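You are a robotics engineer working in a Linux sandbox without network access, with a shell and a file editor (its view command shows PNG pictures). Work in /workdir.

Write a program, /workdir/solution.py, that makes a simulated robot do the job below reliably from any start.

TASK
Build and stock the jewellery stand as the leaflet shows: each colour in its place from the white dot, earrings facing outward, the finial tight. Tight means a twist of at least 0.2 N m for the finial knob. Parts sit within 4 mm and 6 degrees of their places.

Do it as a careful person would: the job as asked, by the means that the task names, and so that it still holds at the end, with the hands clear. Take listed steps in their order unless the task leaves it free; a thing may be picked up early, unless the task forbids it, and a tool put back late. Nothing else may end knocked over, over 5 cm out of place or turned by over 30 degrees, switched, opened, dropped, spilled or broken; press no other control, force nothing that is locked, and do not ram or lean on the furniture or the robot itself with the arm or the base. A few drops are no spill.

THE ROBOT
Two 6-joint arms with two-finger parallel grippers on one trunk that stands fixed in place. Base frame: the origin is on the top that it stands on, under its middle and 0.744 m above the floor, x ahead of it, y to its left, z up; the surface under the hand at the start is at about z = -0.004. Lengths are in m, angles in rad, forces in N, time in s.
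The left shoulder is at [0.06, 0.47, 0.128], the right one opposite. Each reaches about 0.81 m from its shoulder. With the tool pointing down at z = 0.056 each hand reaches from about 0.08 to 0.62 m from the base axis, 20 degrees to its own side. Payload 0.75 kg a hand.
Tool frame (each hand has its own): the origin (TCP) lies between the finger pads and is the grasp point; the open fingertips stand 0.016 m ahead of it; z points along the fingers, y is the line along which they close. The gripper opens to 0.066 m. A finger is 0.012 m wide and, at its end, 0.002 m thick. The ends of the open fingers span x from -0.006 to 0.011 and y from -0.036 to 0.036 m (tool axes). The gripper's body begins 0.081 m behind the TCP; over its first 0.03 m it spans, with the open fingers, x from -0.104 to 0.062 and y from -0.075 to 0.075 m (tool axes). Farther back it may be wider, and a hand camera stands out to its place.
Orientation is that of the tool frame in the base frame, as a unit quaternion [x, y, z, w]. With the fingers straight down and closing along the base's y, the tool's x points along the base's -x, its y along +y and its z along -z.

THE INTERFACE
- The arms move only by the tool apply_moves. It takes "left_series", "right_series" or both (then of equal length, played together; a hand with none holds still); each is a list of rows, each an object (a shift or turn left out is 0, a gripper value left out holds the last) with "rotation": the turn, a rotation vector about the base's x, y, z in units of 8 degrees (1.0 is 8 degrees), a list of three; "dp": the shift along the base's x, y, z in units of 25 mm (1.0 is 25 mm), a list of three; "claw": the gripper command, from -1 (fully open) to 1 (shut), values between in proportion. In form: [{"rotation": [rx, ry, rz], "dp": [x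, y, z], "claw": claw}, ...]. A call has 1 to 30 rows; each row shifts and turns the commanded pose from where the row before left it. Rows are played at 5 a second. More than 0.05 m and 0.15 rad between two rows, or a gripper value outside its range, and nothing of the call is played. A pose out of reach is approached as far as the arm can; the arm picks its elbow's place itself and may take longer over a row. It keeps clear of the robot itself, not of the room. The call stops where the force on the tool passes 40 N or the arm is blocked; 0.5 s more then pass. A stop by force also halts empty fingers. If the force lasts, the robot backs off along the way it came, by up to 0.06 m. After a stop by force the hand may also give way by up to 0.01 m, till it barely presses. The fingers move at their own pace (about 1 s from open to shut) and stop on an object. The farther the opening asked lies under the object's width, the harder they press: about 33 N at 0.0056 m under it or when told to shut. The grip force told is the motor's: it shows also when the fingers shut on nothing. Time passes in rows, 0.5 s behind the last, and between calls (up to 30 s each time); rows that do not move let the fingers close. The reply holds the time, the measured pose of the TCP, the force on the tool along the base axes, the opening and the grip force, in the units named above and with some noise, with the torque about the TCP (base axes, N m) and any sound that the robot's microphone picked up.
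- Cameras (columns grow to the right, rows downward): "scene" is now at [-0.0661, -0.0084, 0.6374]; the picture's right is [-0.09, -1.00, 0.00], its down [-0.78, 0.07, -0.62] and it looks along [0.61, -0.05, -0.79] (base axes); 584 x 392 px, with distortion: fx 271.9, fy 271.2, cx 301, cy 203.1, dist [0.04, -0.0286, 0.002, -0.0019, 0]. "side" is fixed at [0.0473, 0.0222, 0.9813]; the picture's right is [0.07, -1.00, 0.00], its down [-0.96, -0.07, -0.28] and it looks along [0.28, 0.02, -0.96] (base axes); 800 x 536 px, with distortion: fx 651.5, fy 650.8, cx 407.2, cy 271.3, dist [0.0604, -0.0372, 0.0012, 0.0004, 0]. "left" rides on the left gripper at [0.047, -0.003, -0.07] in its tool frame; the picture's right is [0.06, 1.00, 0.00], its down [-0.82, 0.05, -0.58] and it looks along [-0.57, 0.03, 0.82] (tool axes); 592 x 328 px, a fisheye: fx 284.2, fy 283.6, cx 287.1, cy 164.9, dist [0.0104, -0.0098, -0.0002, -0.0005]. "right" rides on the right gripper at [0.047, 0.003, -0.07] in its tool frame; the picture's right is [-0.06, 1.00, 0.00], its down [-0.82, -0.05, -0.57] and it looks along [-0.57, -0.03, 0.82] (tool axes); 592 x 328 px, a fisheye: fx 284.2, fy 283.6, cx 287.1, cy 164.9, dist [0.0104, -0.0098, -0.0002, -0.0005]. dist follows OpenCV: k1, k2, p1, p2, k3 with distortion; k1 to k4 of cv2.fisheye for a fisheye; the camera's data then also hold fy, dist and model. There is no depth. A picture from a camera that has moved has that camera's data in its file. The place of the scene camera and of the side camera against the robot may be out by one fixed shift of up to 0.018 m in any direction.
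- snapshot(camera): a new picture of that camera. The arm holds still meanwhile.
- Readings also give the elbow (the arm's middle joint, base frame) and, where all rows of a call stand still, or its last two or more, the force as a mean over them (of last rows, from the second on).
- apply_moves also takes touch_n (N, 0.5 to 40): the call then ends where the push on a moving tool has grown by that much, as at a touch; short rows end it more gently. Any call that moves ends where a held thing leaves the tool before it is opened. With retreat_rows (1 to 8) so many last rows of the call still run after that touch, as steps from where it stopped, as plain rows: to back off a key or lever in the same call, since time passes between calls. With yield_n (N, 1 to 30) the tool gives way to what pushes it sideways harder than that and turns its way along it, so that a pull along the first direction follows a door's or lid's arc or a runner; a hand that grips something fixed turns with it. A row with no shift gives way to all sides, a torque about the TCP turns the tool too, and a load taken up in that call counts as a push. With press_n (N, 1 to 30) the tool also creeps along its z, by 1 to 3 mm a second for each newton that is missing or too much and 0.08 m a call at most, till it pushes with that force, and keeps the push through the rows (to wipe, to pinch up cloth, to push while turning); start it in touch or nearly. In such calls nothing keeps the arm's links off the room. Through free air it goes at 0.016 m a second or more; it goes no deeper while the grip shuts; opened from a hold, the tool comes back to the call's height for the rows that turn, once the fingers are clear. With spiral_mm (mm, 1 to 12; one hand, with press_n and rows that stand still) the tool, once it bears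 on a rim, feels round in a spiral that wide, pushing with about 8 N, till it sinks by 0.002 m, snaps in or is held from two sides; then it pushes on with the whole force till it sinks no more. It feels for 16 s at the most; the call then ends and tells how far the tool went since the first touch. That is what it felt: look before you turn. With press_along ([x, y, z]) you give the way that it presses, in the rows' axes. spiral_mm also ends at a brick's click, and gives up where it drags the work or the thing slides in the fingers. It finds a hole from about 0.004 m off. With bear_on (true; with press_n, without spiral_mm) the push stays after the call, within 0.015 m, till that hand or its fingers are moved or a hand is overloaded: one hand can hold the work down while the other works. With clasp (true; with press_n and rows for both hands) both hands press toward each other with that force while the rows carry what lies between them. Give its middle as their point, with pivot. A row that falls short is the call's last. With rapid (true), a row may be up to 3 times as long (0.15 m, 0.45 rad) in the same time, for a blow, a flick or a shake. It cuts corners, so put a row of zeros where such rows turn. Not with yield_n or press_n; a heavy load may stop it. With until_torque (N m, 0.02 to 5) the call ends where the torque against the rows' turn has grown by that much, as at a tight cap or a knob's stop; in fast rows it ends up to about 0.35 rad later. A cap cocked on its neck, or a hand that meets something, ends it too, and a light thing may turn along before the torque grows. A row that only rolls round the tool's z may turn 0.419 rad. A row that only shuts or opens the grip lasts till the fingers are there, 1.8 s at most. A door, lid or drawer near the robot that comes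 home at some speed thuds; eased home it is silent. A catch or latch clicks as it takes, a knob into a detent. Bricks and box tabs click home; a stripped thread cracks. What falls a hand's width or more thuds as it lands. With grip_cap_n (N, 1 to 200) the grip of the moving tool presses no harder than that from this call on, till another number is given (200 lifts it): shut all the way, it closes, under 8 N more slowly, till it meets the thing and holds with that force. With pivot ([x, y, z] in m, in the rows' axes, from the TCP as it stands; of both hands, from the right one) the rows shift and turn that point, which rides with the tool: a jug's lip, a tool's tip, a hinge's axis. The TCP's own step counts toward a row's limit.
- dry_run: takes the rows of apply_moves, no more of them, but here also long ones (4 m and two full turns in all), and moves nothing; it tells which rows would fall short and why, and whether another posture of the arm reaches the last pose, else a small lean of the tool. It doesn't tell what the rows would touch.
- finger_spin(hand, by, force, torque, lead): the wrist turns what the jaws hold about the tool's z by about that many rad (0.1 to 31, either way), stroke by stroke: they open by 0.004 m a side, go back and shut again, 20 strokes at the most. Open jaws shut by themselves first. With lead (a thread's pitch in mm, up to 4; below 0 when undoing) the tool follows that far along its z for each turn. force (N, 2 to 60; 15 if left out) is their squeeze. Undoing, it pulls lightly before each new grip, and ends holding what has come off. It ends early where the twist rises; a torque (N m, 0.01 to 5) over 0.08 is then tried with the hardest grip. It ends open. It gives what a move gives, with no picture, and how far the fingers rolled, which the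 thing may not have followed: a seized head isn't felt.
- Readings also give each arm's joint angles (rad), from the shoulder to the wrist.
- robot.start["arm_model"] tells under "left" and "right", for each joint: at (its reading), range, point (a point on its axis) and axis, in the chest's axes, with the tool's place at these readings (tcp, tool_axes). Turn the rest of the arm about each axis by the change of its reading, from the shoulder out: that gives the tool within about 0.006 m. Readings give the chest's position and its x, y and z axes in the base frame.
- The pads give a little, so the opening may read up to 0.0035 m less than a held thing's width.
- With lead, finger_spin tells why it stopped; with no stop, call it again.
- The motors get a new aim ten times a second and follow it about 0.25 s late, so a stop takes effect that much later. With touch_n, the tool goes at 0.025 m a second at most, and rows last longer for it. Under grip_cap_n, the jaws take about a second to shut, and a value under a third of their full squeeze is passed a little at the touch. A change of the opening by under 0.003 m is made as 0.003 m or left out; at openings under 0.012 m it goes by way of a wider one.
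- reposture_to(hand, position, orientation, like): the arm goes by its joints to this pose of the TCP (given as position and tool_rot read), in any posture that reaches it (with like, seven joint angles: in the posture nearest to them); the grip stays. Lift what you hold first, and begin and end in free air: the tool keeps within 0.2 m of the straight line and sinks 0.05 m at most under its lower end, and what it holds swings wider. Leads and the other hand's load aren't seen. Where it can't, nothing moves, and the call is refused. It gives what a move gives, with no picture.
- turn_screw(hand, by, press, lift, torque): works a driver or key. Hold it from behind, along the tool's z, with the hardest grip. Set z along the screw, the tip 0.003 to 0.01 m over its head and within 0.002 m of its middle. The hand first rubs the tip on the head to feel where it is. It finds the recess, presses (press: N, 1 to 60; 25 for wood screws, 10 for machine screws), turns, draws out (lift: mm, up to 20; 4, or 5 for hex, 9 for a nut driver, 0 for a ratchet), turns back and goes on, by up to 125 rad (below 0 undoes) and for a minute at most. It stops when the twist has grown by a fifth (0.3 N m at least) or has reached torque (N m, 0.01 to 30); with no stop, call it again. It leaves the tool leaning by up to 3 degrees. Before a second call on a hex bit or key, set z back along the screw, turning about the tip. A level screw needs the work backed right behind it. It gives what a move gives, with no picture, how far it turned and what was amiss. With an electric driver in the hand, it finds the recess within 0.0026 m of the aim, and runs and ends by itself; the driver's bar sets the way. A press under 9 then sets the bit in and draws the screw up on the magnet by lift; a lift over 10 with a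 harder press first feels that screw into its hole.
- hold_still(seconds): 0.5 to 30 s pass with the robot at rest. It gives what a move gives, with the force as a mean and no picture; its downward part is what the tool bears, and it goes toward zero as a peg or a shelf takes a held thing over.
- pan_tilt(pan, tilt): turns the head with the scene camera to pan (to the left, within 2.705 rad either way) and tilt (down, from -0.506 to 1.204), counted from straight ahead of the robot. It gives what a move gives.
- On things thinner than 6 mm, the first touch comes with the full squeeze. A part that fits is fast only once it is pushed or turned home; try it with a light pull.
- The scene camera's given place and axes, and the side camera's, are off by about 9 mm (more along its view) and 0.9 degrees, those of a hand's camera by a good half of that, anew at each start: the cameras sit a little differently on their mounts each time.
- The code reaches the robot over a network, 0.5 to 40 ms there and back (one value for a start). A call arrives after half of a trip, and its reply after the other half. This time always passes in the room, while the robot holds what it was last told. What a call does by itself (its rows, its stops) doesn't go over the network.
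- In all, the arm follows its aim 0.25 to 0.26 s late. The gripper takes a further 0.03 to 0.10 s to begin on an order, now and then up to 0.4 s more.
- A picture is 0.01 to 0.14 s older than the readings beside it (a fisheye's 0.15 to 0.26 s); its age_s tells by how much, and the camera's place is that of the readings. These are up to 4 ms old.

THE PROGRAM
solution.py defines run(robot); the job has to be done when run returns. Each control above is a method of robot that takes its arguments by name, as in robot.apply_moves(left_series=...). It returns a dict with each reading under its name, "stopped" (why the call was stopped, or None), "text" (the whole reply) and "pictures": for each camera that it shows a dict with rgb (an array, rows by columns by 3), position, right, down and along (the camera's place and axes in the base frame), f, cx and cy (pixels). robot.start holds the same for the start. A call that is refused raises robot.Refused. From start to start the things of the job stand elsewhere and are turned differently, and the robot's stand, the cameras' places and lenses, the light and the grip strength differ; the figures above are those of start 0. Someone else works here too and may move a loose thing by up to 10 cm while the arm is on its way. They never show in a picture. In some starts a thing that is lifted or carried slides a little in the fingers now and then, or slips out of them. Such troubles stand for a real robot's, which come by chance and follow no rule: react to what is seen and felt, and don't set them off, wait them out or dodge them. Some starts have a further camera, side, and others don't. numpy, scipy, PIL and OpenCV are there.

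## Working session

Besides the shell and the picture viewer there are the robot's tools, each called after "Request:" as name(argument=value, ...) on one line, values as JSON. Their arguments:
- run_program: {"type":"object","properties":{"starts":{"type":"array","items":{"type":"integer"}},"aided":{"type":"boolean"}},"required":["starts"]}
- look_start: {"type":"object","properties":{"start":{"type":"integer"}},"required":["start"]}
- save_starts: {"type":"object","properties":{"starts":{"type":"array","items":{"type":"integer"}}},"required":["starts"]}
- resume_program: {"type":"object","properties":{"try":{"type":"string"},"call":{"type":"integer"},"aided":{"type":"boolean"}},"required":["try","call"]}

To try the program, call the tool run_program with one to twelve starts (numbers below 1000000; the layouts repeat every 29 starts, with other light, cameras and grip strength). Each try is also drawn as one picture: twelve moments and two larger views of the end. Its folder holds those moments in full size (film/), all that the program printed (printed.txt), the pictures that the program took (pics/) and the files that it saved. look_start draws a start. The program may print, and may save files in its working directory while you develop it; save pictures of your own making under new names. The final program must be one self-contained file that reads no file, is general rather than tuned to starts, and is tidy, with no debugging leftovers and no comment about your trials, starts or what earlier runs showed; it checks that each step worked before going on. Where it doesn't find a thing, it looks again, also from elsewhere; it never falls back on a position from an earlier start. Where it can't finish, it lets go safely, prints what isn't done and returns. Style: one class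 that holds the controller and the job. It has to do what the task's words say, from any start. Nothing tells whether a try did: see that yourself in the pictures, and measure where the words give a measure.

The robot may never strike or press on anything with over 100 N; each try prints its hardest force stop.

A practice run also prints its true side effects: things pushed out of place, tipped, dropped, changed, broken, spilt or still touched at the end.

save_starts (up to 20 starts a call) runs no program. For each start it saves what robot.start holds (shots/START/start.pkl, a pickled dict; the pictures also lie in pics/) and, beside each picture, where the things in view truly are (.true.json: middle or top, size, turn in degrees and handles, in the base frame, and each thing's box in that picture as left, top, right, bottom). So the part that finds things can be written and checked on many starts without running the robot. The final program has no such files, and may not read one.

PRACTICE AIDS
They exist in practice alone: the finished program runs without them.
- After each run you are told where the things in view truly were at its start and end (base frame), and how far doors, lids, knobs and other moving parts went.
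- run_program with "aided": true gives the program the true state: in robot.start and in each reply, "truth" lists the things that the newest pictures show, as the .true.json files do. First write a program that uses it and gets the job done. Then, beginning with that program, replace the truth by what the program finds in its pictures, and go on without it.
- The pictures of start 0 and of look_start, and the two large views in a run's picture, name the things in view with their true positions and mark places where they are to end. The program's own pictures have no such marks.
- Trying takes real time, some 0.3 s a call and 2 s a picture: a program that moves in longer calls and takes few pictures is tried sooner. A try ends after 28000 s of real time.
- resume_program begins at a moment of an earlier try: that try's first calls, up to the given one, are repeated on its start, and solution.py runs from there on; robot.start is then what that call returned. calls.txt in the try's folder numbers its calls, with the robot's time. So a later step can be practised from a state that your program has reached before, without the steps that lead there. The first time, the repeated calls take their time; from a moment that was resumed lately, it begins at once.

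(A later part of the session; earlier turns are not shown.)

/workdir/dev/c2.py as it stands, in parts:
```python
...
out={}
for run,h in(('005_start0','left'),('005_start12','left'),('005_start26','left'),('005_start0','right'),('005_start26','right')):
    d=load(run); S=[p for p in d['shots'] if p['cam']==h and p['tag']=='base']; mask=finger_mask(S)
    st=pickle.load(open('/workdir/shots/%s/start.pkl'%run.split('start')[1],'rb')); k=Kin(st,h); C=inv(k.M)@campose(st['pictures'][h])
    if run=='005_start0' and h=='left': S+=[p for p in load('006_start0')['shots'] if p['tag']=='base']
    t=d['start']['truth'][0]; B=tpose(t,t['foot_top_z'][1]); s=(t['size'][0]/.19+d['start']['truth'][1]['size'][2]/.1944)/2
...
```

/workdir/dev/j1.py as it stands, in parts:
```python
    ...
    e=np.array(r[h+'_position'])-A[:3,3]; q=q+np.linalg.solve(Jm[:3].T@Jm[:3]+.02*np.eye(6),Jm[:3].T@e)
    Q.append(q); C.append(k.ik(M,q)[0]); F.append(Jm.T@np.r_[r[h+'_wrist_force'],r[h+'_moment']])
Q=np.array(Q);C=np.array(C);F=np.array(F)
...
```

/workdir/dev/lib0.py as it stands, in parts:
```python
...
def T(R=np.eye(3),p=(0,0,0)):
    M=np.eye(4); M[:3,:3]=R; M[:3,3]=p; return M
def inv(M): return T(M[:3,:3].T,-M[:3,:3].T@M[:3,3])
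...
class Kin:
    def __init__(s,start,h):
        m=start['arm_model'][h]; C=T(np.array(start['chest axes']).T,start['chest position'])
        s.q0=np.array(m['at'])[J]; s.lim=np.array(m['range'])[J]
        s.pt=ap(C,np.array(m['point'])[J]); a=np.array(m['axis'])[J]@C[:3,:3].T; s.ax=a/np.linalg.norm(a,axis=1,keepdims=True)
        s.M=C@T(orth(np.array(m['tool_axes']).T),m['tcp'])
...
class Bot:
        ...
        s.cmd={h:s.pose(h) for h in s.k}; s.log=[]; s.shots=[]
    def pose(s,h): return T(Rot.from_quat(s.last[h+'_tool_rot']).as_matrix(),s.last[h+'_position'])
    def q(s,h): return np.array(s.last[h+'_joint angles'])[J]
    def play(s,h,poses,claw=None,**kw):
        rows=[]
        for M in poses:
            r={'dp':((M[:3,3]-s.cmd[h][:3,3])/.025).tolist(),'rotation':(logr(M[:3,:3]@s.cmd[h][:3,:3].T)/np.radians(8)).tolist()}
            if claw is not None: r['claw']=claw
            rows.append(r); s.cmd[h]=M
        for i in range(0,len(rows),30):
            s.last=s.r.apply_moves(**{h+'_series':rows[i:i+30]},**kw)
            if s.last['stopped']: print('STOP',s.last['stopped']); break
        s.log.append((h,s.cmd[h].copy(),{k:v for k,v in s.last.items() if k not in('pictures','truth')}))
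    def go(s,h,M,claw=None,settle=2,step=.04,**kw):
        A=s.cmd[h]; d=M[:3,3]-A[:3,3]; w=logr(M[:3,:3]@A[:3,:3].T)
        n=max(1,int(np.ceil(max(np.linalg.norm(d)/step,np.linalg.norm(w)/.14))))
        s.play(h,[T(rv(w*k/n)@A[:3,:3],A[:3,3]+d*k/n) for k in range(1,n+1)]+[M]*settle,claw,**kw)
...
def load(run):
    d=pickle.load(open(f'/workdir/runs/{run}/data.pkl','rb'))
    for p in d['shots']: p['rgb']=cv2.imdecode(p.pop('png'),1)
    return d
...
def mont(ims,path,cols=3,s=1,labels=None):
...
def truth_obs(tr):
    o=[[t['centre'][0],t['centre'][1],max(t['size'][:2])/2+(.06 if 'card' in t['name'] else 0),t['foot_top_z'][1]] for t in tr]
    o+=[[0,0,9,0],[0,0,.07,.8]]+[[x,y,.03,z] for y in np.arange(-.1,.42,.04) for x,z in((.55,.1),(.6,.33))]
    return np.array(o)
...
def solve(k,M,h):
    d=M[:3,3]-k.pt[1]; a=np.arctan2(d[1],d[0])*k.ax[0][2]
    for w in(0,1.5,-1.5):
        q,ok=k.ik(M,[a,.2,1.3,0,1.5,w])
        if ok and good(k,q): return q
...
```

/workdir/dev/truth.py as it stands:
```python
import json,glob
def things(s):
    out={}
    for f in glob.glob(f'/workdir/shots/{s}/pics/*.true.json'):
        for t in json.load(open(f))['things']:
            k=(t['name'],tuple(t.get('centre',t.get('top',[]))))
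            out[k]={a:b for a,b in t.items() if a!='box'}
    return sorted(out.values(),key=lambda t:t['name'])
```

View /tmp/v/a.png

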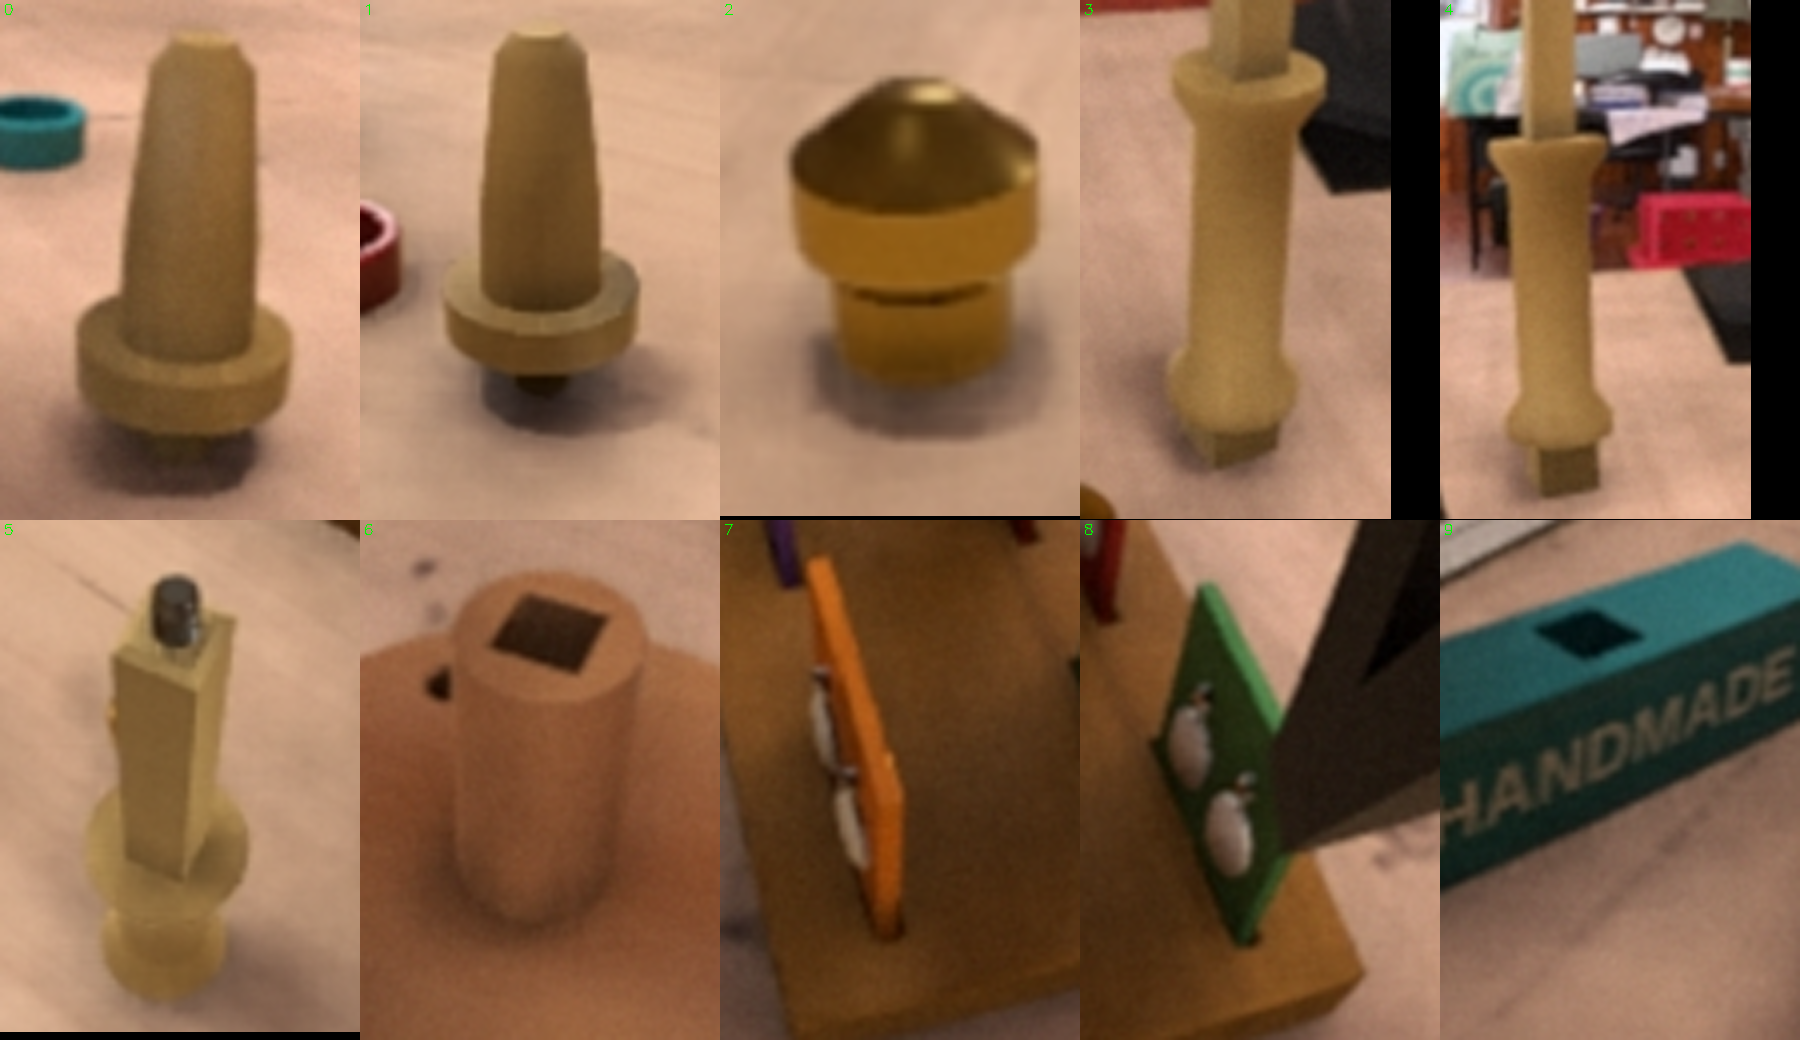

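```bash
mkdir -p /workdir/dev/src; cd /workdir/dev/src; cat > 1_geom.py <<'E'
"""Builds and stocks the jewellery stand.

The parts are found and measured by fitting the edges of their shapes to camera pictures.
One Kalman filter holds their poses together with the errors of the arms and cameras.
Each part is looked at before it is taken, in the fingers, and again once it is let go.
"""
from types import SimpleNamespace as Record

import cv2
import numpy as np
from scipy.spatial.transform import Rotation

MM, DEG = 1e-3, np.pi / 180
UP = np.array([0.0, 0.0, 1.0])


# Poses are 4 x 4 matrices; these helpers take single ones or stacks of them.

def norm(v):
    return np.sqrt(np.einsum("...i,...i", v, v))


def unit(v):
    return v / (norm(v)[..., None] + 1e-12)


def frame(p=(0, 0, 0), R=np.eye(3)):
    p = np.asarray(p, float)
    M = np.zeros(np.broadcast_shapes(p.shape[:-1], R.shape[:-2]) + (4, 4))
    M[..., :3, :3], M[..., :3, 3], M[..., 3, 3] = R, p, 1
    return M


def turn(axis, angle):
    i, j = (axis + 1) % 3, (axis + 2) % 3
    M = np.zeros(np.shape(angle) + (4, 4)) + np.eye(4)
    M[..., i, i] = M[..., j, j] = np.cos(angle)
    M[..., j, i], M[..., i, j] = np.sin(angle), -np.sin(angle)
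    return M


def motion(x):
    """The pose for a shift and a rotation vector, given as six numbers."""
    x = np.array(x, float)
    R = Rotation.from_rotvec(x[..., 3:].reshape(-1, 3)).as_matrix()
    return frame(x[..., :3], R.reshape(x.shape[:-1] + (3, 3)))


def twist(M):
    """The shift and rotation vector of a pose."""
    w = Rotation.from_matrix(M[..., :3, :3].reshape(-1, 3, 3)).as_rotvec()
    return np.concatenate([M[..., :3, 3], w.reshape(M.shape[:-2] + (3,))], -1)


def inverse(M):
    R = np.swapaxes(M[..., :3, :3], -1, -2)
    return frame(-(R @ M[..., :3, 3:])[..., 0], R)


def carry(M, points):
    """Points (n x 3) moved by a pose, or by each pose of a stack."""
    return points @ np.swapaxes(M[..., :3, :3], -1, -2) + M[..., None, :3, 3]


def heading(v):
    return np.arctan2(v[..., 1], v[..., 0])


def lean(M):
    return np.arccos(np.clip(M[..., 2, 2], -1, 1))


# The arm: waist, shoulder, elbow, forearm roll, wrist pitch and wrist roll.

JOINTS = [0, 1, 3, 4, 5, 6]
AXES = [2, 1, 1, 2, 1, 2]
UPPER_ARM, CRANK, FOREARM, HAND = 0.30594, 0.1974, 0.3, 0.1998
LOWER = np.array([-2.6, -1.3, 0.38, -2.7, 0.2, -2.95])
UPPER = np.array([2.6, 1.17, 2.95, 2.7, 2.12, 2.95])
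LINK_MASS = np.array([0, 0.79, 0.32, 0.41, 0.115, 0.6])
LINK_CENTRE = np.array([[0, 0, 0], [0, 0, 208], [0, 0, 105], [0, 0, -48], [0, 0, 45], [-22, 0, -100]]) * MM
GIVE = np.array([0, 0.04, 0.15, 0.5, 0.35, 0]) * DEG


def links(shoulder, q):
    """The frames of the six links for joint angles q; the last one is the tool's."""
    q = np.moveaxis(np.asarray(q, float), -1, 0)
    waist = frame(shoulder) @ turn(2, q[0])
    upper = waist @ turn(1, q[1] + CRANK)
    fore = upper @ frame(UP * UPPER_ARM) @ turn(1, q[2] - CRANK)
    wrist = fore @ frame(UP * FOREARM) @ turn(2, q[3])
    hand = wrist @ turn(1, q[4])
    return [waist, upper, fore, wrist, hand, hand @ frame(UP * HAND) @ turn(2, q[5])]


def joints(shoulder, M):
    """Joint angles for tool poses, elbow up. A pose out of reach gives angles out of range."""
    wrist = M[..., :3, 3] - HAND * M[..., :3, 2] - shoulder
    d, waist = norm(wrist), heading(wrist)
    slope = np.arccos(wrist[..., 2] / d)
    spare = UPPER_ARM ** 2 - FOREARM ** 2
    upper = slope - np.arccos(np.clip((d * d + spare) / (2 * UPPER_ARM * d), -1, 1)) - CRANK
    fore = slope + np.arccos(np.clip((d * d - spare) / (2 * FOREARM * d), -1, 1))
    R = turn(1, -fore) @ turn(2, -waist) @ M
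    roll = np.arctan2(R[..., 2, 1], -R[..., 2, 0])
    return np.stack([waist, upper, fore - upper, heading(R[..., :3, 2]), lean(R), roll], -1)


def slack(q):
    """How far the joints are from the nearest limit."""
    return np.minimum(q - LOWER, UPPER - q).min(-1)


def weight_torque(shoulder, q):
    F = np.array(links(shoulder, q))
    centres = carry(F, LINK_CENTRE[:, None])[:, 0]
    return np.array([F[j, :3, AXES[j]] @ np.cross(LINK_MASS[j:] @ (centres[j:] - F[j, :3, 3]), -9.81 * UP)
                     for j in range(6)])
E
cat > 2_shapes.py <<'E'
# Shapes, in mm at nominal size, standing on z = 0. A solid is a box (1, half x, half y, z0, z1) or a
# frustum (0, r0, r1, z0, z1). An edge sample is (point, tangent, polarity, length); polarity 1 marks
# the rim of a darker patch and -1 that of a lighter one.

def line(a, b, step, polarity=0):
    a, b = np.array(a, float), np.array(b, float)
    n = int(np.ceil(norm(b - a) / step))
    t = (np.arange(n)[:, None] + 0.75) / (n + 0.5)
    return np.c_[a + (b - a) * t, np.tile(np.r_[unit(b - a), polarity, norm(b - a) / n], (n, 1))]


def circle(r, z, step, polarity=0):
    n = max(10, int(2 * np.pi * r / step))
    a, one = (np.arange(n) + 0.5) * 2 * np.pi / n, np.ones(n)
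    return np.c_[r * np.cos(a), r * np.sin(a), z * one, -np.sin(a), np.cos(a), 0 * one,
                 polarity * one, 2 * np.pi * r / n * one]


def oblong(x, y, z, step, polarity=0):
    corners = [(-x, -y, z), (x, -y, z), (x, y, z), (-x, y, z)]
    return np.vstack([line(corners[k - 1], corners[k], step, polarity) for k in range(4)])


def around(edges, radius, angles):
    """Copies of edges, set out at a radius in several directions."""
    places = turn(2, np.array(angles) * DEG) @ frame((radius, 0, 0))
    return np.vstack([np.c_[carry(M, edges[:, :3]), edges[:, 3:6] @ M[:3, :3].T, edges[:, 6:]] for M in places])


def shape(step, turned=(), boxes=(), marks=()):
    solids, edges, flanks = [(1, *box) for box in boxes], list(marks), [np.zeros((0, 8))]
    for x, y, z0, z1 in boxes:
        edges += [oblong(x, y, z, step) for z in (z0, z1)]
        edges += [line((a, b, z0), (a, b, z1), step) for a in (-x, x) for b in (-y, y)]
    for profile in turned:
        slopes = np.r_[0, heading(np.diff(profile, axis=0)), np.pi]
        edges += [circle(r, z, step) for (r, z), bend in zip(profile, np.diff(slopes)) if bend > 0.5]
        for (r0, z0), (r1, z1) in zip(profile, profile[1:]):
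            if z1 > z0:
                solids.append((0, r0, r1, z0, z1))
                flanks.append(line((r0, 0, z0), (r1, 0, z1), step))
    solids, metres = np.array(solids) * [1, MM, MM, MM, MM], [MM, MM, MM, 1, 1, 1, 1, MM]
    reach = np.where(solids[:, 0], norm(solids[:, 1:3]), solids[:, 1:3].max(1))
    return Record(solids=solids, edges=np.vstack(edges) * metres, flanks=np.vstack(flanks) * metres,
                  height=solids[:, 4].max(), radius=reach.max())


SHAPES = {}


def outline(form, eye):
    """The edge samples of a shape, with the flanks of its round solids as seen from eye."""
    r, _, z, dr, _, dz, polarity, length = np.tile(form.flanks, (2, 1)).T
    graze = (r + dr / dz * (eye[2] - z)) / (norm(eye[:2]) + 1e-9)
    a = heading(eye) + np.repeat([-1, 1], len(form.flanks)) * np.arccos(np.clip(graze, -1, 1))
    c, s = np.cos(a), np.sin(a)
    return np.vstack([form.edges, np.c_[r * c, r * s, z, dr * c, dr * s, dz, polarity, length * (abs(graze) < 0.97)]])


def blocked(solids, p, d, skin=0.1 * MM):
    """Which of the segments from p to p + d pass through one of the solids."""
    is_box, a, b, z0, z1 = solids.T[..., None]
    d = np.where(abs(d) < 1e-9, 1e-9, d)

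    def between(k, low, high, t0, t1):
        u, v = (low + skin - p[:, k]) / d[:, k], (high - skin - p[:, k]) / d[:, k]
        return np.maximum(t0, np.minimum(u, v)), np.minimum(t1, np.maximum(u, v))

    t0, t1 = between(2, z0, z1, 0, 1)
    enter, leave = between(1, -b, b, *between(0, -a, a, t0, t1))
    speed, taper = norm(d[:, :2]), (b - a) / (z1 - z0)
    nearest = -(p[:, :2] * d[:, :2]).sum(1) / speed ** 2
    miss, growth = norm(p[:, :2] + d[:, :2] * nearest[:, None]), taper * d[:, 2]
    t = np.clip(nearest + growth * miss / speed / np.sqrt(np.maximum(speed ** 2 - growth ** 2, 1e-18)), t0, t1)
    inside = np.hypot(miss, speed * (t - nearest)) < a + taper * (p[:, 2] - z0) + growth * t - skin
    return np.where(is_box, enter < leave, (t0 < t1) & inside).any(0)


def distance(solids, points):
    """The distance of each point from the nearest of the solids."""
    x, y, z = np.moveaxis(points, -1, 0)
    r, best = np.hypot(x, y), np.inf
    for is_box, a, b, z0, z1 in solids:
        level = np.clip(z, z0, z1)
        if is_box:
            aside = np.hypot(np.maximum(abs(x) - a, 0), np.maximum(abs(y) - b, 0))
        else:
            aside = np.maximum(r - a - (b - a) * (level - z0) / (z1 - z0), 0)
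        best = np.minimum(best, aside ** 2 + (z - level) ** 2)
    return np.sqrt(best)
E
cat > 3_vision.py <<'E'
# Pictures. A view is a picture with its lens, its gradients and the mask of what it shows freely.

FINGER_HULL = np.array([[7, 0, 16], [7, 2, 16], [-6, 0, 16], [-6, 2, 16], [-32, 1, -62], [-32, 22, -62],
                        [28, 2, -42], [28, 24, -42], [32, 2, -49], [32, 24, -49], [30, 24, -66]]) * MM


def project(view, X):
    """Pixels of points given in the camera's axes."""
    k = view.dist
    if view.fisheye:
        r = norm(X[..., :2]) + 1e-12
        t = np.arctan2(r, X[..., 2])
        s = np.minimum(t * t, 1.6)
        flat = X[..., :2] * (t * (1 + s * (k[0] + s * (k[1] + s * (k[2] + s * k[3])))) / r)[..., None]
    else:
        a, b = np.moveaxis(np.clip(X[..., :2] / np.maximum(X[..., 2:], 1e-6), -5, 5), -1, 0)
        s = np.minimum(a * a + b * b, 2.2)
        gain = 1 + s * (k[0] + s * (k[1] + s * k[4])) + 2 * k[2] * b + 2 * k[3] * a
        flat = np.stack([a * gain + k[3] * s, b * gain + k[2] * s], -1)
    return flat * view.focal + view.centre


def sample(image, pixels):
    flat = np.asarray(pixels, np.float32).reshape(-1, 2)
    padded = np.vstack([flat, np.zeros((1024 - len(flat) % 1024, 2), np.float32)])
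    values = cv2.remap(image, padded.reshape(-1, 1024, 2), None, cv2.INTER_LINEAR)
    return values.reshape((-1,) + image.shape[2:])[:len(flat)].reshape(pixels.shape[:-1] + image.shape[2:])


def camera_pose(picture):
    u, _, v = np.linalg.svd(np.stack([picture["right"], picture["down"], picture["along"]], 1))
    return frame(picture["position"], u @ v)


def make_view(picture):
    colour = cv2.GaussianBlur(np.asarray(picture["rgb"], np.float32), (0, 0), 0.6)
    free = np.zeros(colour.shape[:2], np.uint8)
    free[2:-2, 2:-2] = 255
    view = Record(fisheye=picture.get("model") == "fisheye", dist=picture.get("dist", [0] * 5),
                  focal=np.array([picture["f"], picture.get("fy", picture["f"])]),
                  centre=np.array([picture["cx"], picture["cy"]]), colour=colour, free=free,
                  du=cv2.Scharr(colour, -1, 1, 0) / 32, dv=cv2.Scharr(colour, -1, 0, 1) / 32)
    if view.fisheye:
        rows, columns = np.indices(free.shape)
        free[np.hypot(columns - view.centre[0], rows - view.centre[1]) > view.focal[0]] = 0
    return view


def hide(view, corners, margin):
    """Masks a convex body, given by its corners in the camera's axes."""
    t = np.linspace(0, 1, 6)[:, None, None, None]
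    hull = cv2.convexHull(project(view, corners * t + corners[:, None] * (1 - t)).reshape(-1, 2).astype(np.int32))
    cv2.fillConvexPoly(view.free, hull, 0)
    cv2.polylines(view.free, [hull], True, 0, 2 * margin)


def grain(view):
    """Edge directions as vectors of twice the angle, of about unit length where there is an edge."""
    uu, vv, uv = (np.einsum("ijk,ijk->ij", a, b) for a, b in ((view.du,) * 2, (view.dv,) * 2, (view.du, view.dv)))
    return np.dstack([uu - vv, 2 * uv]) * ((view.free > 0) / (uu + vv + 30))[..., None]


def trace(view, M, edges):
    """Pixels, normals and pixel lengths of edge samples for poses M in the camera's axes."""
    pixels = project(view, carry(M, edges[:, :3]))
    run = (project(view, carry(M, edges[:, :3] + 1e-5 * edges[:, 3:6])) - pixels) / 1e-5
    return pixels, unit(run)[..., ::-1] * [-1, 1], norm(run) * edges[:, 7]


def visible(form, M, screens=()):
    """The edges to be seen of a shape at M. Screens are (solids, pose) that may stand in the way.

    Creases count for less than marks and the outline do."""
    eye = inverse(M)[:3, 3]
    edges = outline(form, eye)
    p = edges[:, :3]
    edges[blocked(form.solids, p, unit(p - eye) * 5 * MM) & (edges[:, 6] == 0), 7] *= 0.3
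    edges[blocked(form.solids, p, eye - p), 7] = 0
    for solids, pose in screens:
        A = inverse(pose) @ M
        edges[blocked(solids, carry(A, p), (eye - p) @ A[:3, :3].T), 7] = 0
    return edges


def nearest_edges(view, pixels, normals, polarity, reach):
    """For each sample, the offset along its normal of the likeliest edge, and that edge's strength."""
    offsets = np.arange(-reach - 1, reach + 1.01, 0.5)
    probes = pixels[:, None] + normals[:, None] * offsets[:, None]
    slope = sample(view.du, probes) * normals[:, None, :1] + sample(view.dv, probes) * normals[:, None, 1:]
    size = norm(slope) * (slope.sum(2) * polarity[:, None] >= 0)
    inner = size[:, 2:-2]
    merit = np.sqrt(inner) * (inner >= size[:, 1:-3]) * (inner > size[:, 3:-1])
    merit *= np.exp(-0.5 * (offsets[2:-2] / reach) ** 2)
    row, k = np.arange(len(size)), merit.argmax(1) + 2
    a, b, c = size[row, k - 2], size[row, k], size[row, k + 2]
    offset = offsets[k] + np.clip(0.5 * (a - c) / np.minimum(a - 2 * b + c, -1e-6), -0.5, 0.5)
    found = (merit.max(1) > 0) & (sample(view.free, probes[row, k]) == 255)
    return offset, found * b * b / (b * b + 25)


def rough_fit(view, edges, M, root, rng):
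    """Searches the likely poses M @ motion(root @ u) for the one whose edges lie best; gives u."""
    edges = edges[::1 + len(edges) // 110]
    pixels, normals, length = trace(view, M, edges)
    flow = (project(view, carry(M @ motion(root.T * 1e-3), edges[:, :3])) - pixels) / 1e-3
    across = (flow * normals).sum(2)
    power, axes = np.linalg.eigh(across * length @ across.T / length.sum())
    spread = np.sqrt(np.maximum(power, 1e-9))
    best = np.zeros(6)
    wanted = np.c_[normals[:, 0] ** 2 - normals[:, 1] ** 2, 2 * normals.prod(1)] * (length / length.sum())[:, None]
    for width, blur, count in ((99, 2.5, 3000), (5, 1.5, 700), (2, 0.8, 400)):
        if spread.max() > 0.04 * width + 0.8:
            tries = best + rng.normal(size=(count, 6)) * np.minimum(1.3, width / spread) * (spread > 0.6 * blur) @ axes.T
            seen = sample(cv2.GaussianBlur(view.grain, (0, 0), blur), pixels + np.tensordot(tries, flow, 1))
            best = tries[np.argmax((seen * wanted).sum((1, 2)) - 0.003 * (tries ** 2).sum(1))]
    return best


def fit(view, form, M, spread, screens, rng):
    """Fits a shape, expected at M with covariance spread, to a view.

    Gives the twist from M, its information, and the share of the expected edges that are there."""
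    def shown(pose):
        edges = visible(form, pose, screens)
        return edges[(edges[:, 7] > 0) & (sample(view.free, project(view, carry(pose, edges[:, :3]))) == 255)]

    edges, root = shown(M), np.linalg.cholesky(spread)
    if len(edges) < 10:
        return None
    u = rough_fit(view, edges, M, root, rng)
    for k, reach in enumerate((3, 2, 2, 1.5, 1.5)):
        poses = M @ motion((u + np.eye(7, 6, -1) * 1e-3) @ root.T)
        edges = shown(poses[0]) if k in (0, 2) else edges
        if len(edges) < 10:
            return None
        pixels, normals, length = trace(view, poses[0], edges)
        offset, strength = nearest_edges(view, pixels, normals, edges[:, 6], reach)
        A = ((project(view, carry(poses[1:], edges[:, :3])) - pixels) * normals).sum(2) / 1e-3
        trust, step = strength * length * 4 / np.sqrt(length.sum() + 50), np.zeros(6)
        for width in (1, 0.6, 0.45):
            weight = trust / (1 + ((offset - step @ A) / (width * reach)) ** 2) ** 2
            information = A * weight @ A.T
            step = np.linalg.solve(information + np.eye(6), A @ (weight * offset) - u)
        u = u + step
    there = strength * np.exp(-(offset - step @ A) ** 2)
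    whiten = np.linalg.inv(root)
    return Record(twist=root @ u, information=whiten.T @ information @ whiten, surprise=norm(u),
                  share=there @ length / length.sum(), length=length.sum())
E
cat > 4_est.py <<'E'
class Unfinished(Exception):
    """A step could not be done."""


class StandBuilder:
    """The controller and the job."""

    def __init__(self, robot):
        self.robot, self.reading = robot, robot.start
        self.rng = np.random.default_rng(0)
        self.state, self.covariance = np.zeros(0), np.zeros((0, 0))
        self.size = self.new_states([0.03])
        self.table = Record(parent=None, index=self.new_states([0.008]))
        self.head = Record(parent=None, index=self.new_states([0.01] * 6 + [1 * DEG] * 3))
        self.arms = [self.new_arm(name) for name in ("left", "right")]
        self.things = []

    # What is known: the filter and what the cameras tell it.

    def new_states(self, sigma):
        index = len(self.state) + np.arange(len(sigma))
        self.state = np.pad(self.state, (0, len(sigma)))
        self.covariance = np.pad(self.covariance, (0, len(sigma)))
        self.covariance[index, index] = np.square(sigma)
        return index

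    def new_arm(self, name):
        """An arm; its states are the joints' offsets, their give under weight and the camera's mount."""
        model = self.reading["arm_model"][name]
        mirror = np.sign(model["axis"][0][2])
        sigma = np.r_[[1 * DEG] * 3, [2.2 * DEG] * 3, 0.6 * GIVE, [3.5 * MM] * 3, [0.5 * DEG] * 3]
        arm = Record(name=name, parent=None, index=self.new_states(sigma), held=None, lag=np.zeros(6),
                     signs=np.array([mirror, 1, 1, mirror, 1, mirror]), q=None,
                     shoulder=np.add(model["point"][1], self.reading["chest position"]))
        self.read(arm)
        arm.command, arm.gap = arm.q.copy(), arm.opening
        return arm

    def read(self, arm):
        """Takes over the newest readings; the tool's position refines the coarser joint angles."""
        q = np.array(self.reading[arm.name + "_joint angles"])[JOINTS] * arm.signs
        tips = links(arm.shoulder, q + np.eye(7, 6, -1) * 1e-4)[-1][:, :3, 3]
        J = (tips[1:] - tips[0]) / 1e-4
        q += J @ np.linalg.solve(J.T @ J + 0.01 * np.eye(3), self.reading[arm.name + "_position"] - tips[0])
        if arm.q is not None:
            self.covariance[arm.index[:6], arm.index[:6]] += 0.0008 ** 2 * abs(q - arm.q)
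        arm.q, arm.opening = q, self.reading[arm.name + "_opening"]
        arm.force = np.array(self.reading.get(arm.name + "_mean force", self.reading[arm.name + "_wrist_force"]))

    @property
    def scale(self):
        return 1 + self.state[self.size[0]]

    def joint_error(self, arm, q, state=None):
        x = (self.state if state is None else state)[..., arm.index]
        return x[..., :6] + (x[..., 6:12] - GIVE) * weight_torque(arm.shoulder, q)

    def pose(self, thing, state=None):
        """Where a thing, the table or an arm's tool truly is."""
        x = (self.state if state is None else state)[..., thing.index]
        if thing is self.table:
            return frame(x * UP)
        if thing.parent is None:
            return links(thing.shoulder, thing.q + self.joint_error(thing, thing.q, state))[-1]
        return self.pose(thing.parent, state) @ thing.pivot @ motion(x) @ thing.offset

    def eye(self, view, state=None):
        """Where the camera of a view truly was."""
        x = (self.state if state is None else state)[..., view.owner.index]
        if view.owner is self.head:
            return frame(x[..., :3]) @ view.mount @ motion(x[..., 3:])
        tool = links(view.owner.shoulder, view.q + self.joint_error(view.owner, view.q, state))[-1]
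        return tool @ view.mount @ motion(x[..., 12:])

    def attach(self, thing, parent, pose, sigma, pivot=None):
        """From now on the thing rides on parent; it is at pose, give or take sigma (mm, degrees) about pivot."""
        pivot = frame(pose[:3, 3]) if pivot is None else pivot
        thing.parent, thing.pivot, thing.offset = parent, inverse(self.pose(parent)) @ pivot, inverse(pivot) @ pose
        self.state[thing.index] = self.covariance[thing.index] = self.covariance[:, thing.index] = 0
        self.doubt(thing, sigma)

    def doubt(self, thing, sigma):
        self.covariance[thing.index, thing.index] += (np.array(sigma) * np.repeat([MM, DEG], 3)) ** 2

    def new_thing(self, kind, pose, sigma, colour=None):
        thing = Record(kind=kind, colour=colour, form=SHAPES[kind], index=self.new_states([0] * 6))
        self.attach(thing, self.table, pose, sigma)
        self.things.append(thing)
        return thing

    def snap(self, arm=None):
        """A new view from an arm's camera, or else from the head's."""
        name = arm.name if arm else "scene"
        picture = self.robot.snapshot(camera=name)["pictures"][name]
        view = make_view(picture)
        view.owner, view.mount = arm or self.head, camera_pose(picture)
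        if arm:
            view.q, view.mount = arm.q, inverse(links(arm.shoulder, arm.q)[-1]) @ view.mount
            arm.mount = view.mount @ motion(self.state[arm.index[12:]])
            for side in (-1, 1):
                hide(view, carry(inverse(arm.mount), (FINGER_HULL + [0, arm.opening / 2, 0]) * [1, side, 1]), 4)
        view.grain = grain(view)
        return view

    def measure(self, view, thing, least=0.45):
        """Fits a thing to a view and, if enough of its edges are there, lets the filter learn from it."""
        index, link = [self.size, view.owner.index], thing
        while link:
            index, link = index + [link.index], link.parent
        index = np.unique(np.concatenate(index))
        states = np.tile(self.state, (len(index) + 1, 1))
        states[1 + np.arange(len(index)), index] += 1e-5
        M = inverse(self.eye(view, states)) @ self.pose(thing, states)
        M[:, :3, 3] /= 1 + states[:, self.size]
        J = twist(inverse(M[0]) @ M[1:]) / 1e-5
        cross = self.covariance[:, index] @ J
        spread = J.T @ cross[index] + np.diag(np.repeat([0.1 * MM, 0.1 * DEG], 3) ** 2)
        found = fit(view, thing.form, M[0], spread, self.screens(view, thing), self.rng)
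        if found:
            found.good = found.share > least and found.surprise < 5
            if found.good:
                self.state += cross @ np.linalg.solve(spread, found.twist)
                gain = np.linalg.solve(np.eye(6) + found.information @ spread, found.information)
                self.covariance -= cross @ (gain + gain.T) @ cross.T / 2
        return found

    def screens(self, view, thing):
        """The things that may hide this one, in the camera's axes at nominal size."""
        M = inverse(self.eye(view)) @ np.array([self.pose(t) for t in [thing] + self.things])
        M[:, :3, 3] /= self.scale
        sizes = np.array([(t.form.radius, t.form.height / 2) for t in [thing] + self.things])
        middles = M[:, :3, 3] + M[:, :3, 2] * sizes[:, 1:]
        widths = np.arcsin(np.minimum(norm(sizes) / norm(middles), 1))
        near = unit(middles[1:]) @ unit(middles[0]) > np.cos(widths[1:] + widths[0])
        return [(t.form.solids, A) for t, A, n in zip(self.things, M[1:], near) if n and t is not thing]
E
cd ..; cat > build.sh <<'E'
#!/bin/bash
cd /workdir/dev; python - <<'P'
import glob
out=''
for f in sorted(glob.glob('src/*.py')):
    t=open(f).read().strip('\n')+'\n'
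    out+=('' if not out else '\n' if t.startswith('    ') else '\n\n')+t
open('core.py','w').write(out)
P
E
chmod +x build.sh; ./build.sh
cat > geo.py <<'E'
from core import *
G=dict(
base=dict(rs=69.05,L=20.07,W=1.9,sq=9.06,rd=85.5,dot=6.4),
post=dict(t=8.5,zt=16,zf=21,r=11,z2=29,z3=86,rc=15,z4=94,zc=96,s=7,zs=184,st=3),
tier=dict(h=9,rh=13.5,sq=7.5,rp=41,hole=4),
cone=dict(p=3.5,zp=8,zf=13,r=7.7,z2=25,r2=5.4,z3=46,r3=3.6),
ring=dict(ri=9,ro=11.33),
sign=dict(sq=4,x=44.58,y=10.69),
card=dict(y=1.2,x=19.35),
finial=dict(r0=9,z0=8,rw=7,zw=10,R=12,z1=14,z2=21,rt=3.5,H=29))
def make(k,g):
    g=Record(**g)
    if k=='base': return shape(6,[[(95,0),(95,25.7)]],marks=[around(oblong(g.W,g.L,25.7,4,1),g.rs,range(0,360,60)),oblong(g.sq,g.sq,25.7,3,1),around(circle(g.dot,25.7,3,-1),g.rd,[270])])
    if k=='post': return shape(3,[[(15.5,g.zt),(15.5,g.zf),(g.r,g.z2),(g.r,g.z3),(g.rc,g.z4),(g.rc,g.zc)],[(g.st,g.zs),(g.st,194.4)]],[(g.t,g.t,0,g.zt),(g.s,g.s,g.zc,g.zs)])
    if k=='tier': return shape(4,[[(56.23,0),(56.23,g.h),(g.rh,g.h),(g.rh,60.1)]],marks=[oblong(g.sq,g.sq,60.1,2.6,1),around(circle(g.hole,g.h,9,1),g.rp,range(45,360,90))])
    if k=='cone': return shape(2,[[(g.p,0),(g.p,g.zp),(12.09,g.zp),(12.09,g.zf),(g.r,g.zf),(g.r,g.z2),(g.r2,g.z3),(g.r3,48.46)]])
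    if k=='ring': return shape(2,[[(g.ro,0),(g.ro,9.75)]],marks=[circle(g.ri,9.75,2)])
    if k=='sign': return shape(3,boxes=[(g.x,g.y,0,25.2)],marks=[oblong(g.sq,g.sq,25.2,2.3,1)])
    if k=='card': return shape(2,boxes=[(g.x,g.y,0,58.17)])
    if k=='finial': return shape(2,[[(g.r0,0),(g.r0,g.z0),(g.rw,g.zw),(g.R,g.z1),(g.R,g.z2),(g.rt,g.H)]])
for k in G: SHAPES.setdefault(k,make(k,G[k]))
E
cat > util.py <<'E'
import pickle,core
from core import *
from lib0 import mont,plot,load
np.set_printoptions(precision=2,suppress=True,linewidth=200)
def tpose(t):
    return frame([t['centre'][0],t['centre'][1],t['foot_top_z'][0]])@turn(2,t['yaw']*DEG)
def kind(t): return t['name'].split()[-1]
def rel(b,v,t):
    M=inverse(b.eye(v))@b.pose(t); M[:3,3]/=b.scale; return M
def draw(v,items,size=400,crop=True,pad=14):
    U=[];N=[]
    for M,E in items:
        p,n,_=trace(v,M,E[E[:,7]>0]); ok=sample(v.free,p)==255; U.append(p[ok]); N.append(n[ok])
    A=np.vstack(U); H,W=v.free.shape; a=np.array([0,0]); c=np.array([W,H])
    if crop and len(A): a=np.maximum(A.min(0)-pad,0).astype(int); c=np.minimum(A.max(0)+pad,c).astype(int)
    s=size/max(c-a); im=v.rgb if hasattr(v,'rgb') else v.colour.astype(np.uint8)
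    im=im.copy(); im[cv2.morphologyEx(v.free,cv2.MORPH_GRADIENT,np.ones((2,2)))>0]=(255,0,255)
    im=cv2.resize(im[a[1]:c[1],a[0]:c[0]],None,fx=s,fy=s,interpolation=cv2.INTER_CUBIC)
    for P,Nn,col in zip(U,N,[(0,255,255),(0,255,0),(80,80,255),(255,255,255)]*9):
        for u,k in zip((P-a+.5)*s-.5,Nn):
            t=np.array([k[1],-k[0]])*min(1.5,.5*s); cv2.line(im,tuple(((u-t)*16).astype(int)),tuple(((u+t)*16).astype(int)),col,1,cv2.LINE_AA,4)
    return np.ascontiguousarray(im[::-1,::-1] if v.fisheye else im)
class Replay:
    def __init__(s,d): s.start=d['start']
    def snapshot(s,camera): return dict(pictures={camera:s.p})
def replay_view(b,p):
    b.robot.p=p; b.reading=p['read']; arm=[a for a in b.arms if a.name==p['cam']]
    for a in b.arms: b.read(a)
    v=b.snap(*arm); v.rgb=p['rgb']; return v
E
cat > g1.py <<'E'
from util import *
import geo,time
from truth import things
d=load('006_start0'); d5=load('005_start0'); b=StandBuilder(Replay(d)); b.state[b.table.index]=-.004; b.covariance[1,1]=.0005**2
for t in things(0): b.new_thing(kind(t),tpose(t),[.4,.4,.1,.1,.1,.5] if kind(t)!='card' else [2,2,.5,2,2,1])
b.new_thing('finial',frame([.29,-.205,-.004]),[8,8,.1,.1,.1,0])
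base=[t for t in b.things if t.kind=='base'][0]
P0=b.covariance.copy()
for rep in range(2):
    b.covariance=P0.copy(); L=[]
    for p in d5['shots'][2:77]:
        v=replay_view(b,p); f=b.measure(v,base)
        if f: L.append('%.2f/%.1f'%(f.share,f.surprise))
    print(' '.join(L))
print(b.scale,[(b.state[a.index[:12]]/DEG,b.state[a.index[12:15]]/MM) for a in b.arms])
obs={}; ims=[]; t0=time.time(); n=0
for i,p in enumerate(d['shots'][:45]):
    if p['cam'] not in('left','right'): continue
    v=replay_view(b,p)
    for t in b.things:
        if norm(rel(b,v,t)[:3,3])>(.42 if t.kind in('post','base','tier') else .25): continue
        f=b.measure(v,t,.3); n+=1
        if f and f.length>60: obs.setdefault(t.kind,[]).append((i,v,rel(b,v,t),b.screens(v,t),f.share))
    if i in(3,7,11,20,30,34): ims.append(draw(v,[(rel(b,v,t),visible(t.form,rel(b,v,t),b.screens(v,t))) for t in b.things],592,False))
print((time.time()-t0)/n)
for i in(38,39,77): v=replay_view(b,d5['shots'][i]); ims.append(draw(v,[(rel(b,v,base),base.form.edges)],592,False))
mont(ims,'/tmp/v/a.png',3)
for k,o in obs.items(): print(k,[(a[0],round(float(a[4]),2)) for a in o])
pickle.dump(obs,open('/tmp/obs.pkl','wb'))
E
python g1.py
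```

```text
0.81/1.0 0.83/2.0 0.80/1.5 0.81/1.3 0.86/2.0 0.82/0.9 0.80/1.3 0.75/0.9 0.76/1.1 0.77/0.8 0.73/1.6 0.83/0.6 0.81/1.8 0.79/0.9 0.82/0.5 0.81/0.9 0.74/0.5 0.72/0.7 0.81/1.0 0.72/0.3 0.80/0.5 0.80/0.4 0.57/1.0 0.82/0.9 0.85/1.1 0.66/0.7 0.76/0.2 0.81/0.4 0.76/0.4 0.78/0.7 0.68/1.1 0.68/0.6 0.65/0.5 0.81/0.9 0.76/1.1 0.60/1.3 0.58/2.1 0.59/0.6 0.59/0.4 0.74/2.2 0.48/4.7 0.48/2.5 0.67/2.1 0.64/3.8 0.47/1.4 0.23/0.8 0.44/2.1 0.34/3.3 0.53/3.1 0.48/1.3 0.48/0.5 0.48/2.7 0.51/2.9 0.48/0.6 0.54/1.6 0.42/0.6 0.59/1.7 0.55/1.1 0.59/1.7 0.65/2.2 0.60/0.5 0.57/0.5 0.54/1.3 0.55/1.9 0.48/2.6 0.52/1.5 0.63/1.6 0.52/0.8 0.49/0.7 0.42/1.2 0.41/0.9 0.47/1.3 0.60/2.1 0.45/1.2 0.46/1.8
0.81/0.3 0.84/0.6 0.81/1.4 0.82/1.3 0.86/1.2 0.82/0.6 0.82/1.2 0.76/0.8 0.77/0.8 0.77/0.9 0.74/1.0 0.83/0.5 0.81/1.4 0.79/0.9 0.82/0.7 0.80/0.8 0.74/0.5 0.72/0.7 0.81/0.6 0.72/0.3 0.80/0.6 0.80/0.4 0.57/0.9 0.82/0.6 0.85/0.7 0.66/0.6 0.76/0.2 0.82/0.5 0.77/0.4 0.78/0.8 0.68/0.8 0.67/0.3 0.65/0.5 0.81/0.9 0.76/1.0 0.61/1.2 0.60/1.7 0.60/0.5 0.60/0.3 0.81/1.1 0.51/1.4 0.54/1.9 0.75/2.1 0.78/1.2 0.49/1.5 0.23/0.6 0.31/2.2 0.17/0.5 0.48/4.3 0.56/0.5 0.57/0.3 0.48/3.7 0.20/0.4 0.45/2.1 0.49/2.5 0.41/1.1 0.55/2.9 0.58/0.8 0.50/2.9 0.64/1.4 0.56/0.7 0.54/0.5 0.47/1.1 0.52/2.2 0.45/2.1 0.50/0.8 0.63/1.9 0.54/0.7 0.47/0.6 0.41/1.2 0.42/0.9 0.40/1.6 0.57/3.1 0.41/0.8 0.41/1.3
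1.0214706707735823 [(array([ 0.35,  0.18,  0.17, -0.22,  0.67,  1.41,  0.  ,  0.03,  0.04,  0.05,  0.24,  0.  ]), array([ 0.89,  4.01, -1.5 ])), (array([ 1.01,  0.19,  0.54, -1.66, -1.65, -0.36,  0.  ,  0.11, -0.09,  0.39, -0.1 ,  0.  ]), array([  0.65,  10.31, -13.82]))]
0.009254028817184833
base [(2, 0.51), (3, 0.59), (6, 0.65), (7, 0.5), (9, 0.44), (10, 0.57), (11, 0.33), (12, 0.78), (13, 0.63), (14, 0.47), (15, 0.45), (16, 0.66), (17, 0.66), (18, 0.6), (19, 0.96), (20, 0.68), (21, 0.44), (35, 0.01)]
tier [(2, 0.3), (3, 0.25), (4, 0.26), (5, 0.26), (6, 0.48), (10, 0.12), (12, 0.2)]
card [(6, 0.44), (6, 0.69), (7, 0.68), (7, 0.37), (7, 0.44), (8, 0.5), (8, 0.72), (8, 0.6), (9, 0.48), (9, 0.61), (9, 0.34), (14, 0.37), (15, 0.1)]
sign [(10, 0.74), (11, 0.72), (12, 0.82), (13, 0.77), (14, 0.7), (18, 0.7), (44, 0.85)]
ring [(10, 0.58), (14, 0.45), (20, 0.41), (22, 0.29), (23, 0.22), (26, 0.67), (27, 0.41), (33, 0.82), (34, 0.66), (35, 0.36), (35, 0.22), (36, 0.41), (36, 0.16), (37, 0.43), (38, 0.19), (39, 0.24), (44, 0.67)]
cone [(19, 0.36), (20, 0.39), (21, 0.25), (22, 0.12), (37, 0.16), (38, 0.41), (39, 0.22)]
post [(22, 0.38), (23, 0.46), (24, 0.4), (25, 0.37), (26, 0.37), (27, 0.3), (28, 0.39), (29, 0.43), (30, 0.22), (31, 0.37), (32, 0.32), (33, 0.18), (34, 0.17), (35, 0.22), (36, 0.09), (37, 0.44)]
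finial [(24, 0.5), (25, 0.08), (26, 0.16), (27, 0.14), (32, 0.2), (33, 0.22), (34, 0.23), (35, 0.09), (36, 0.28)]
```

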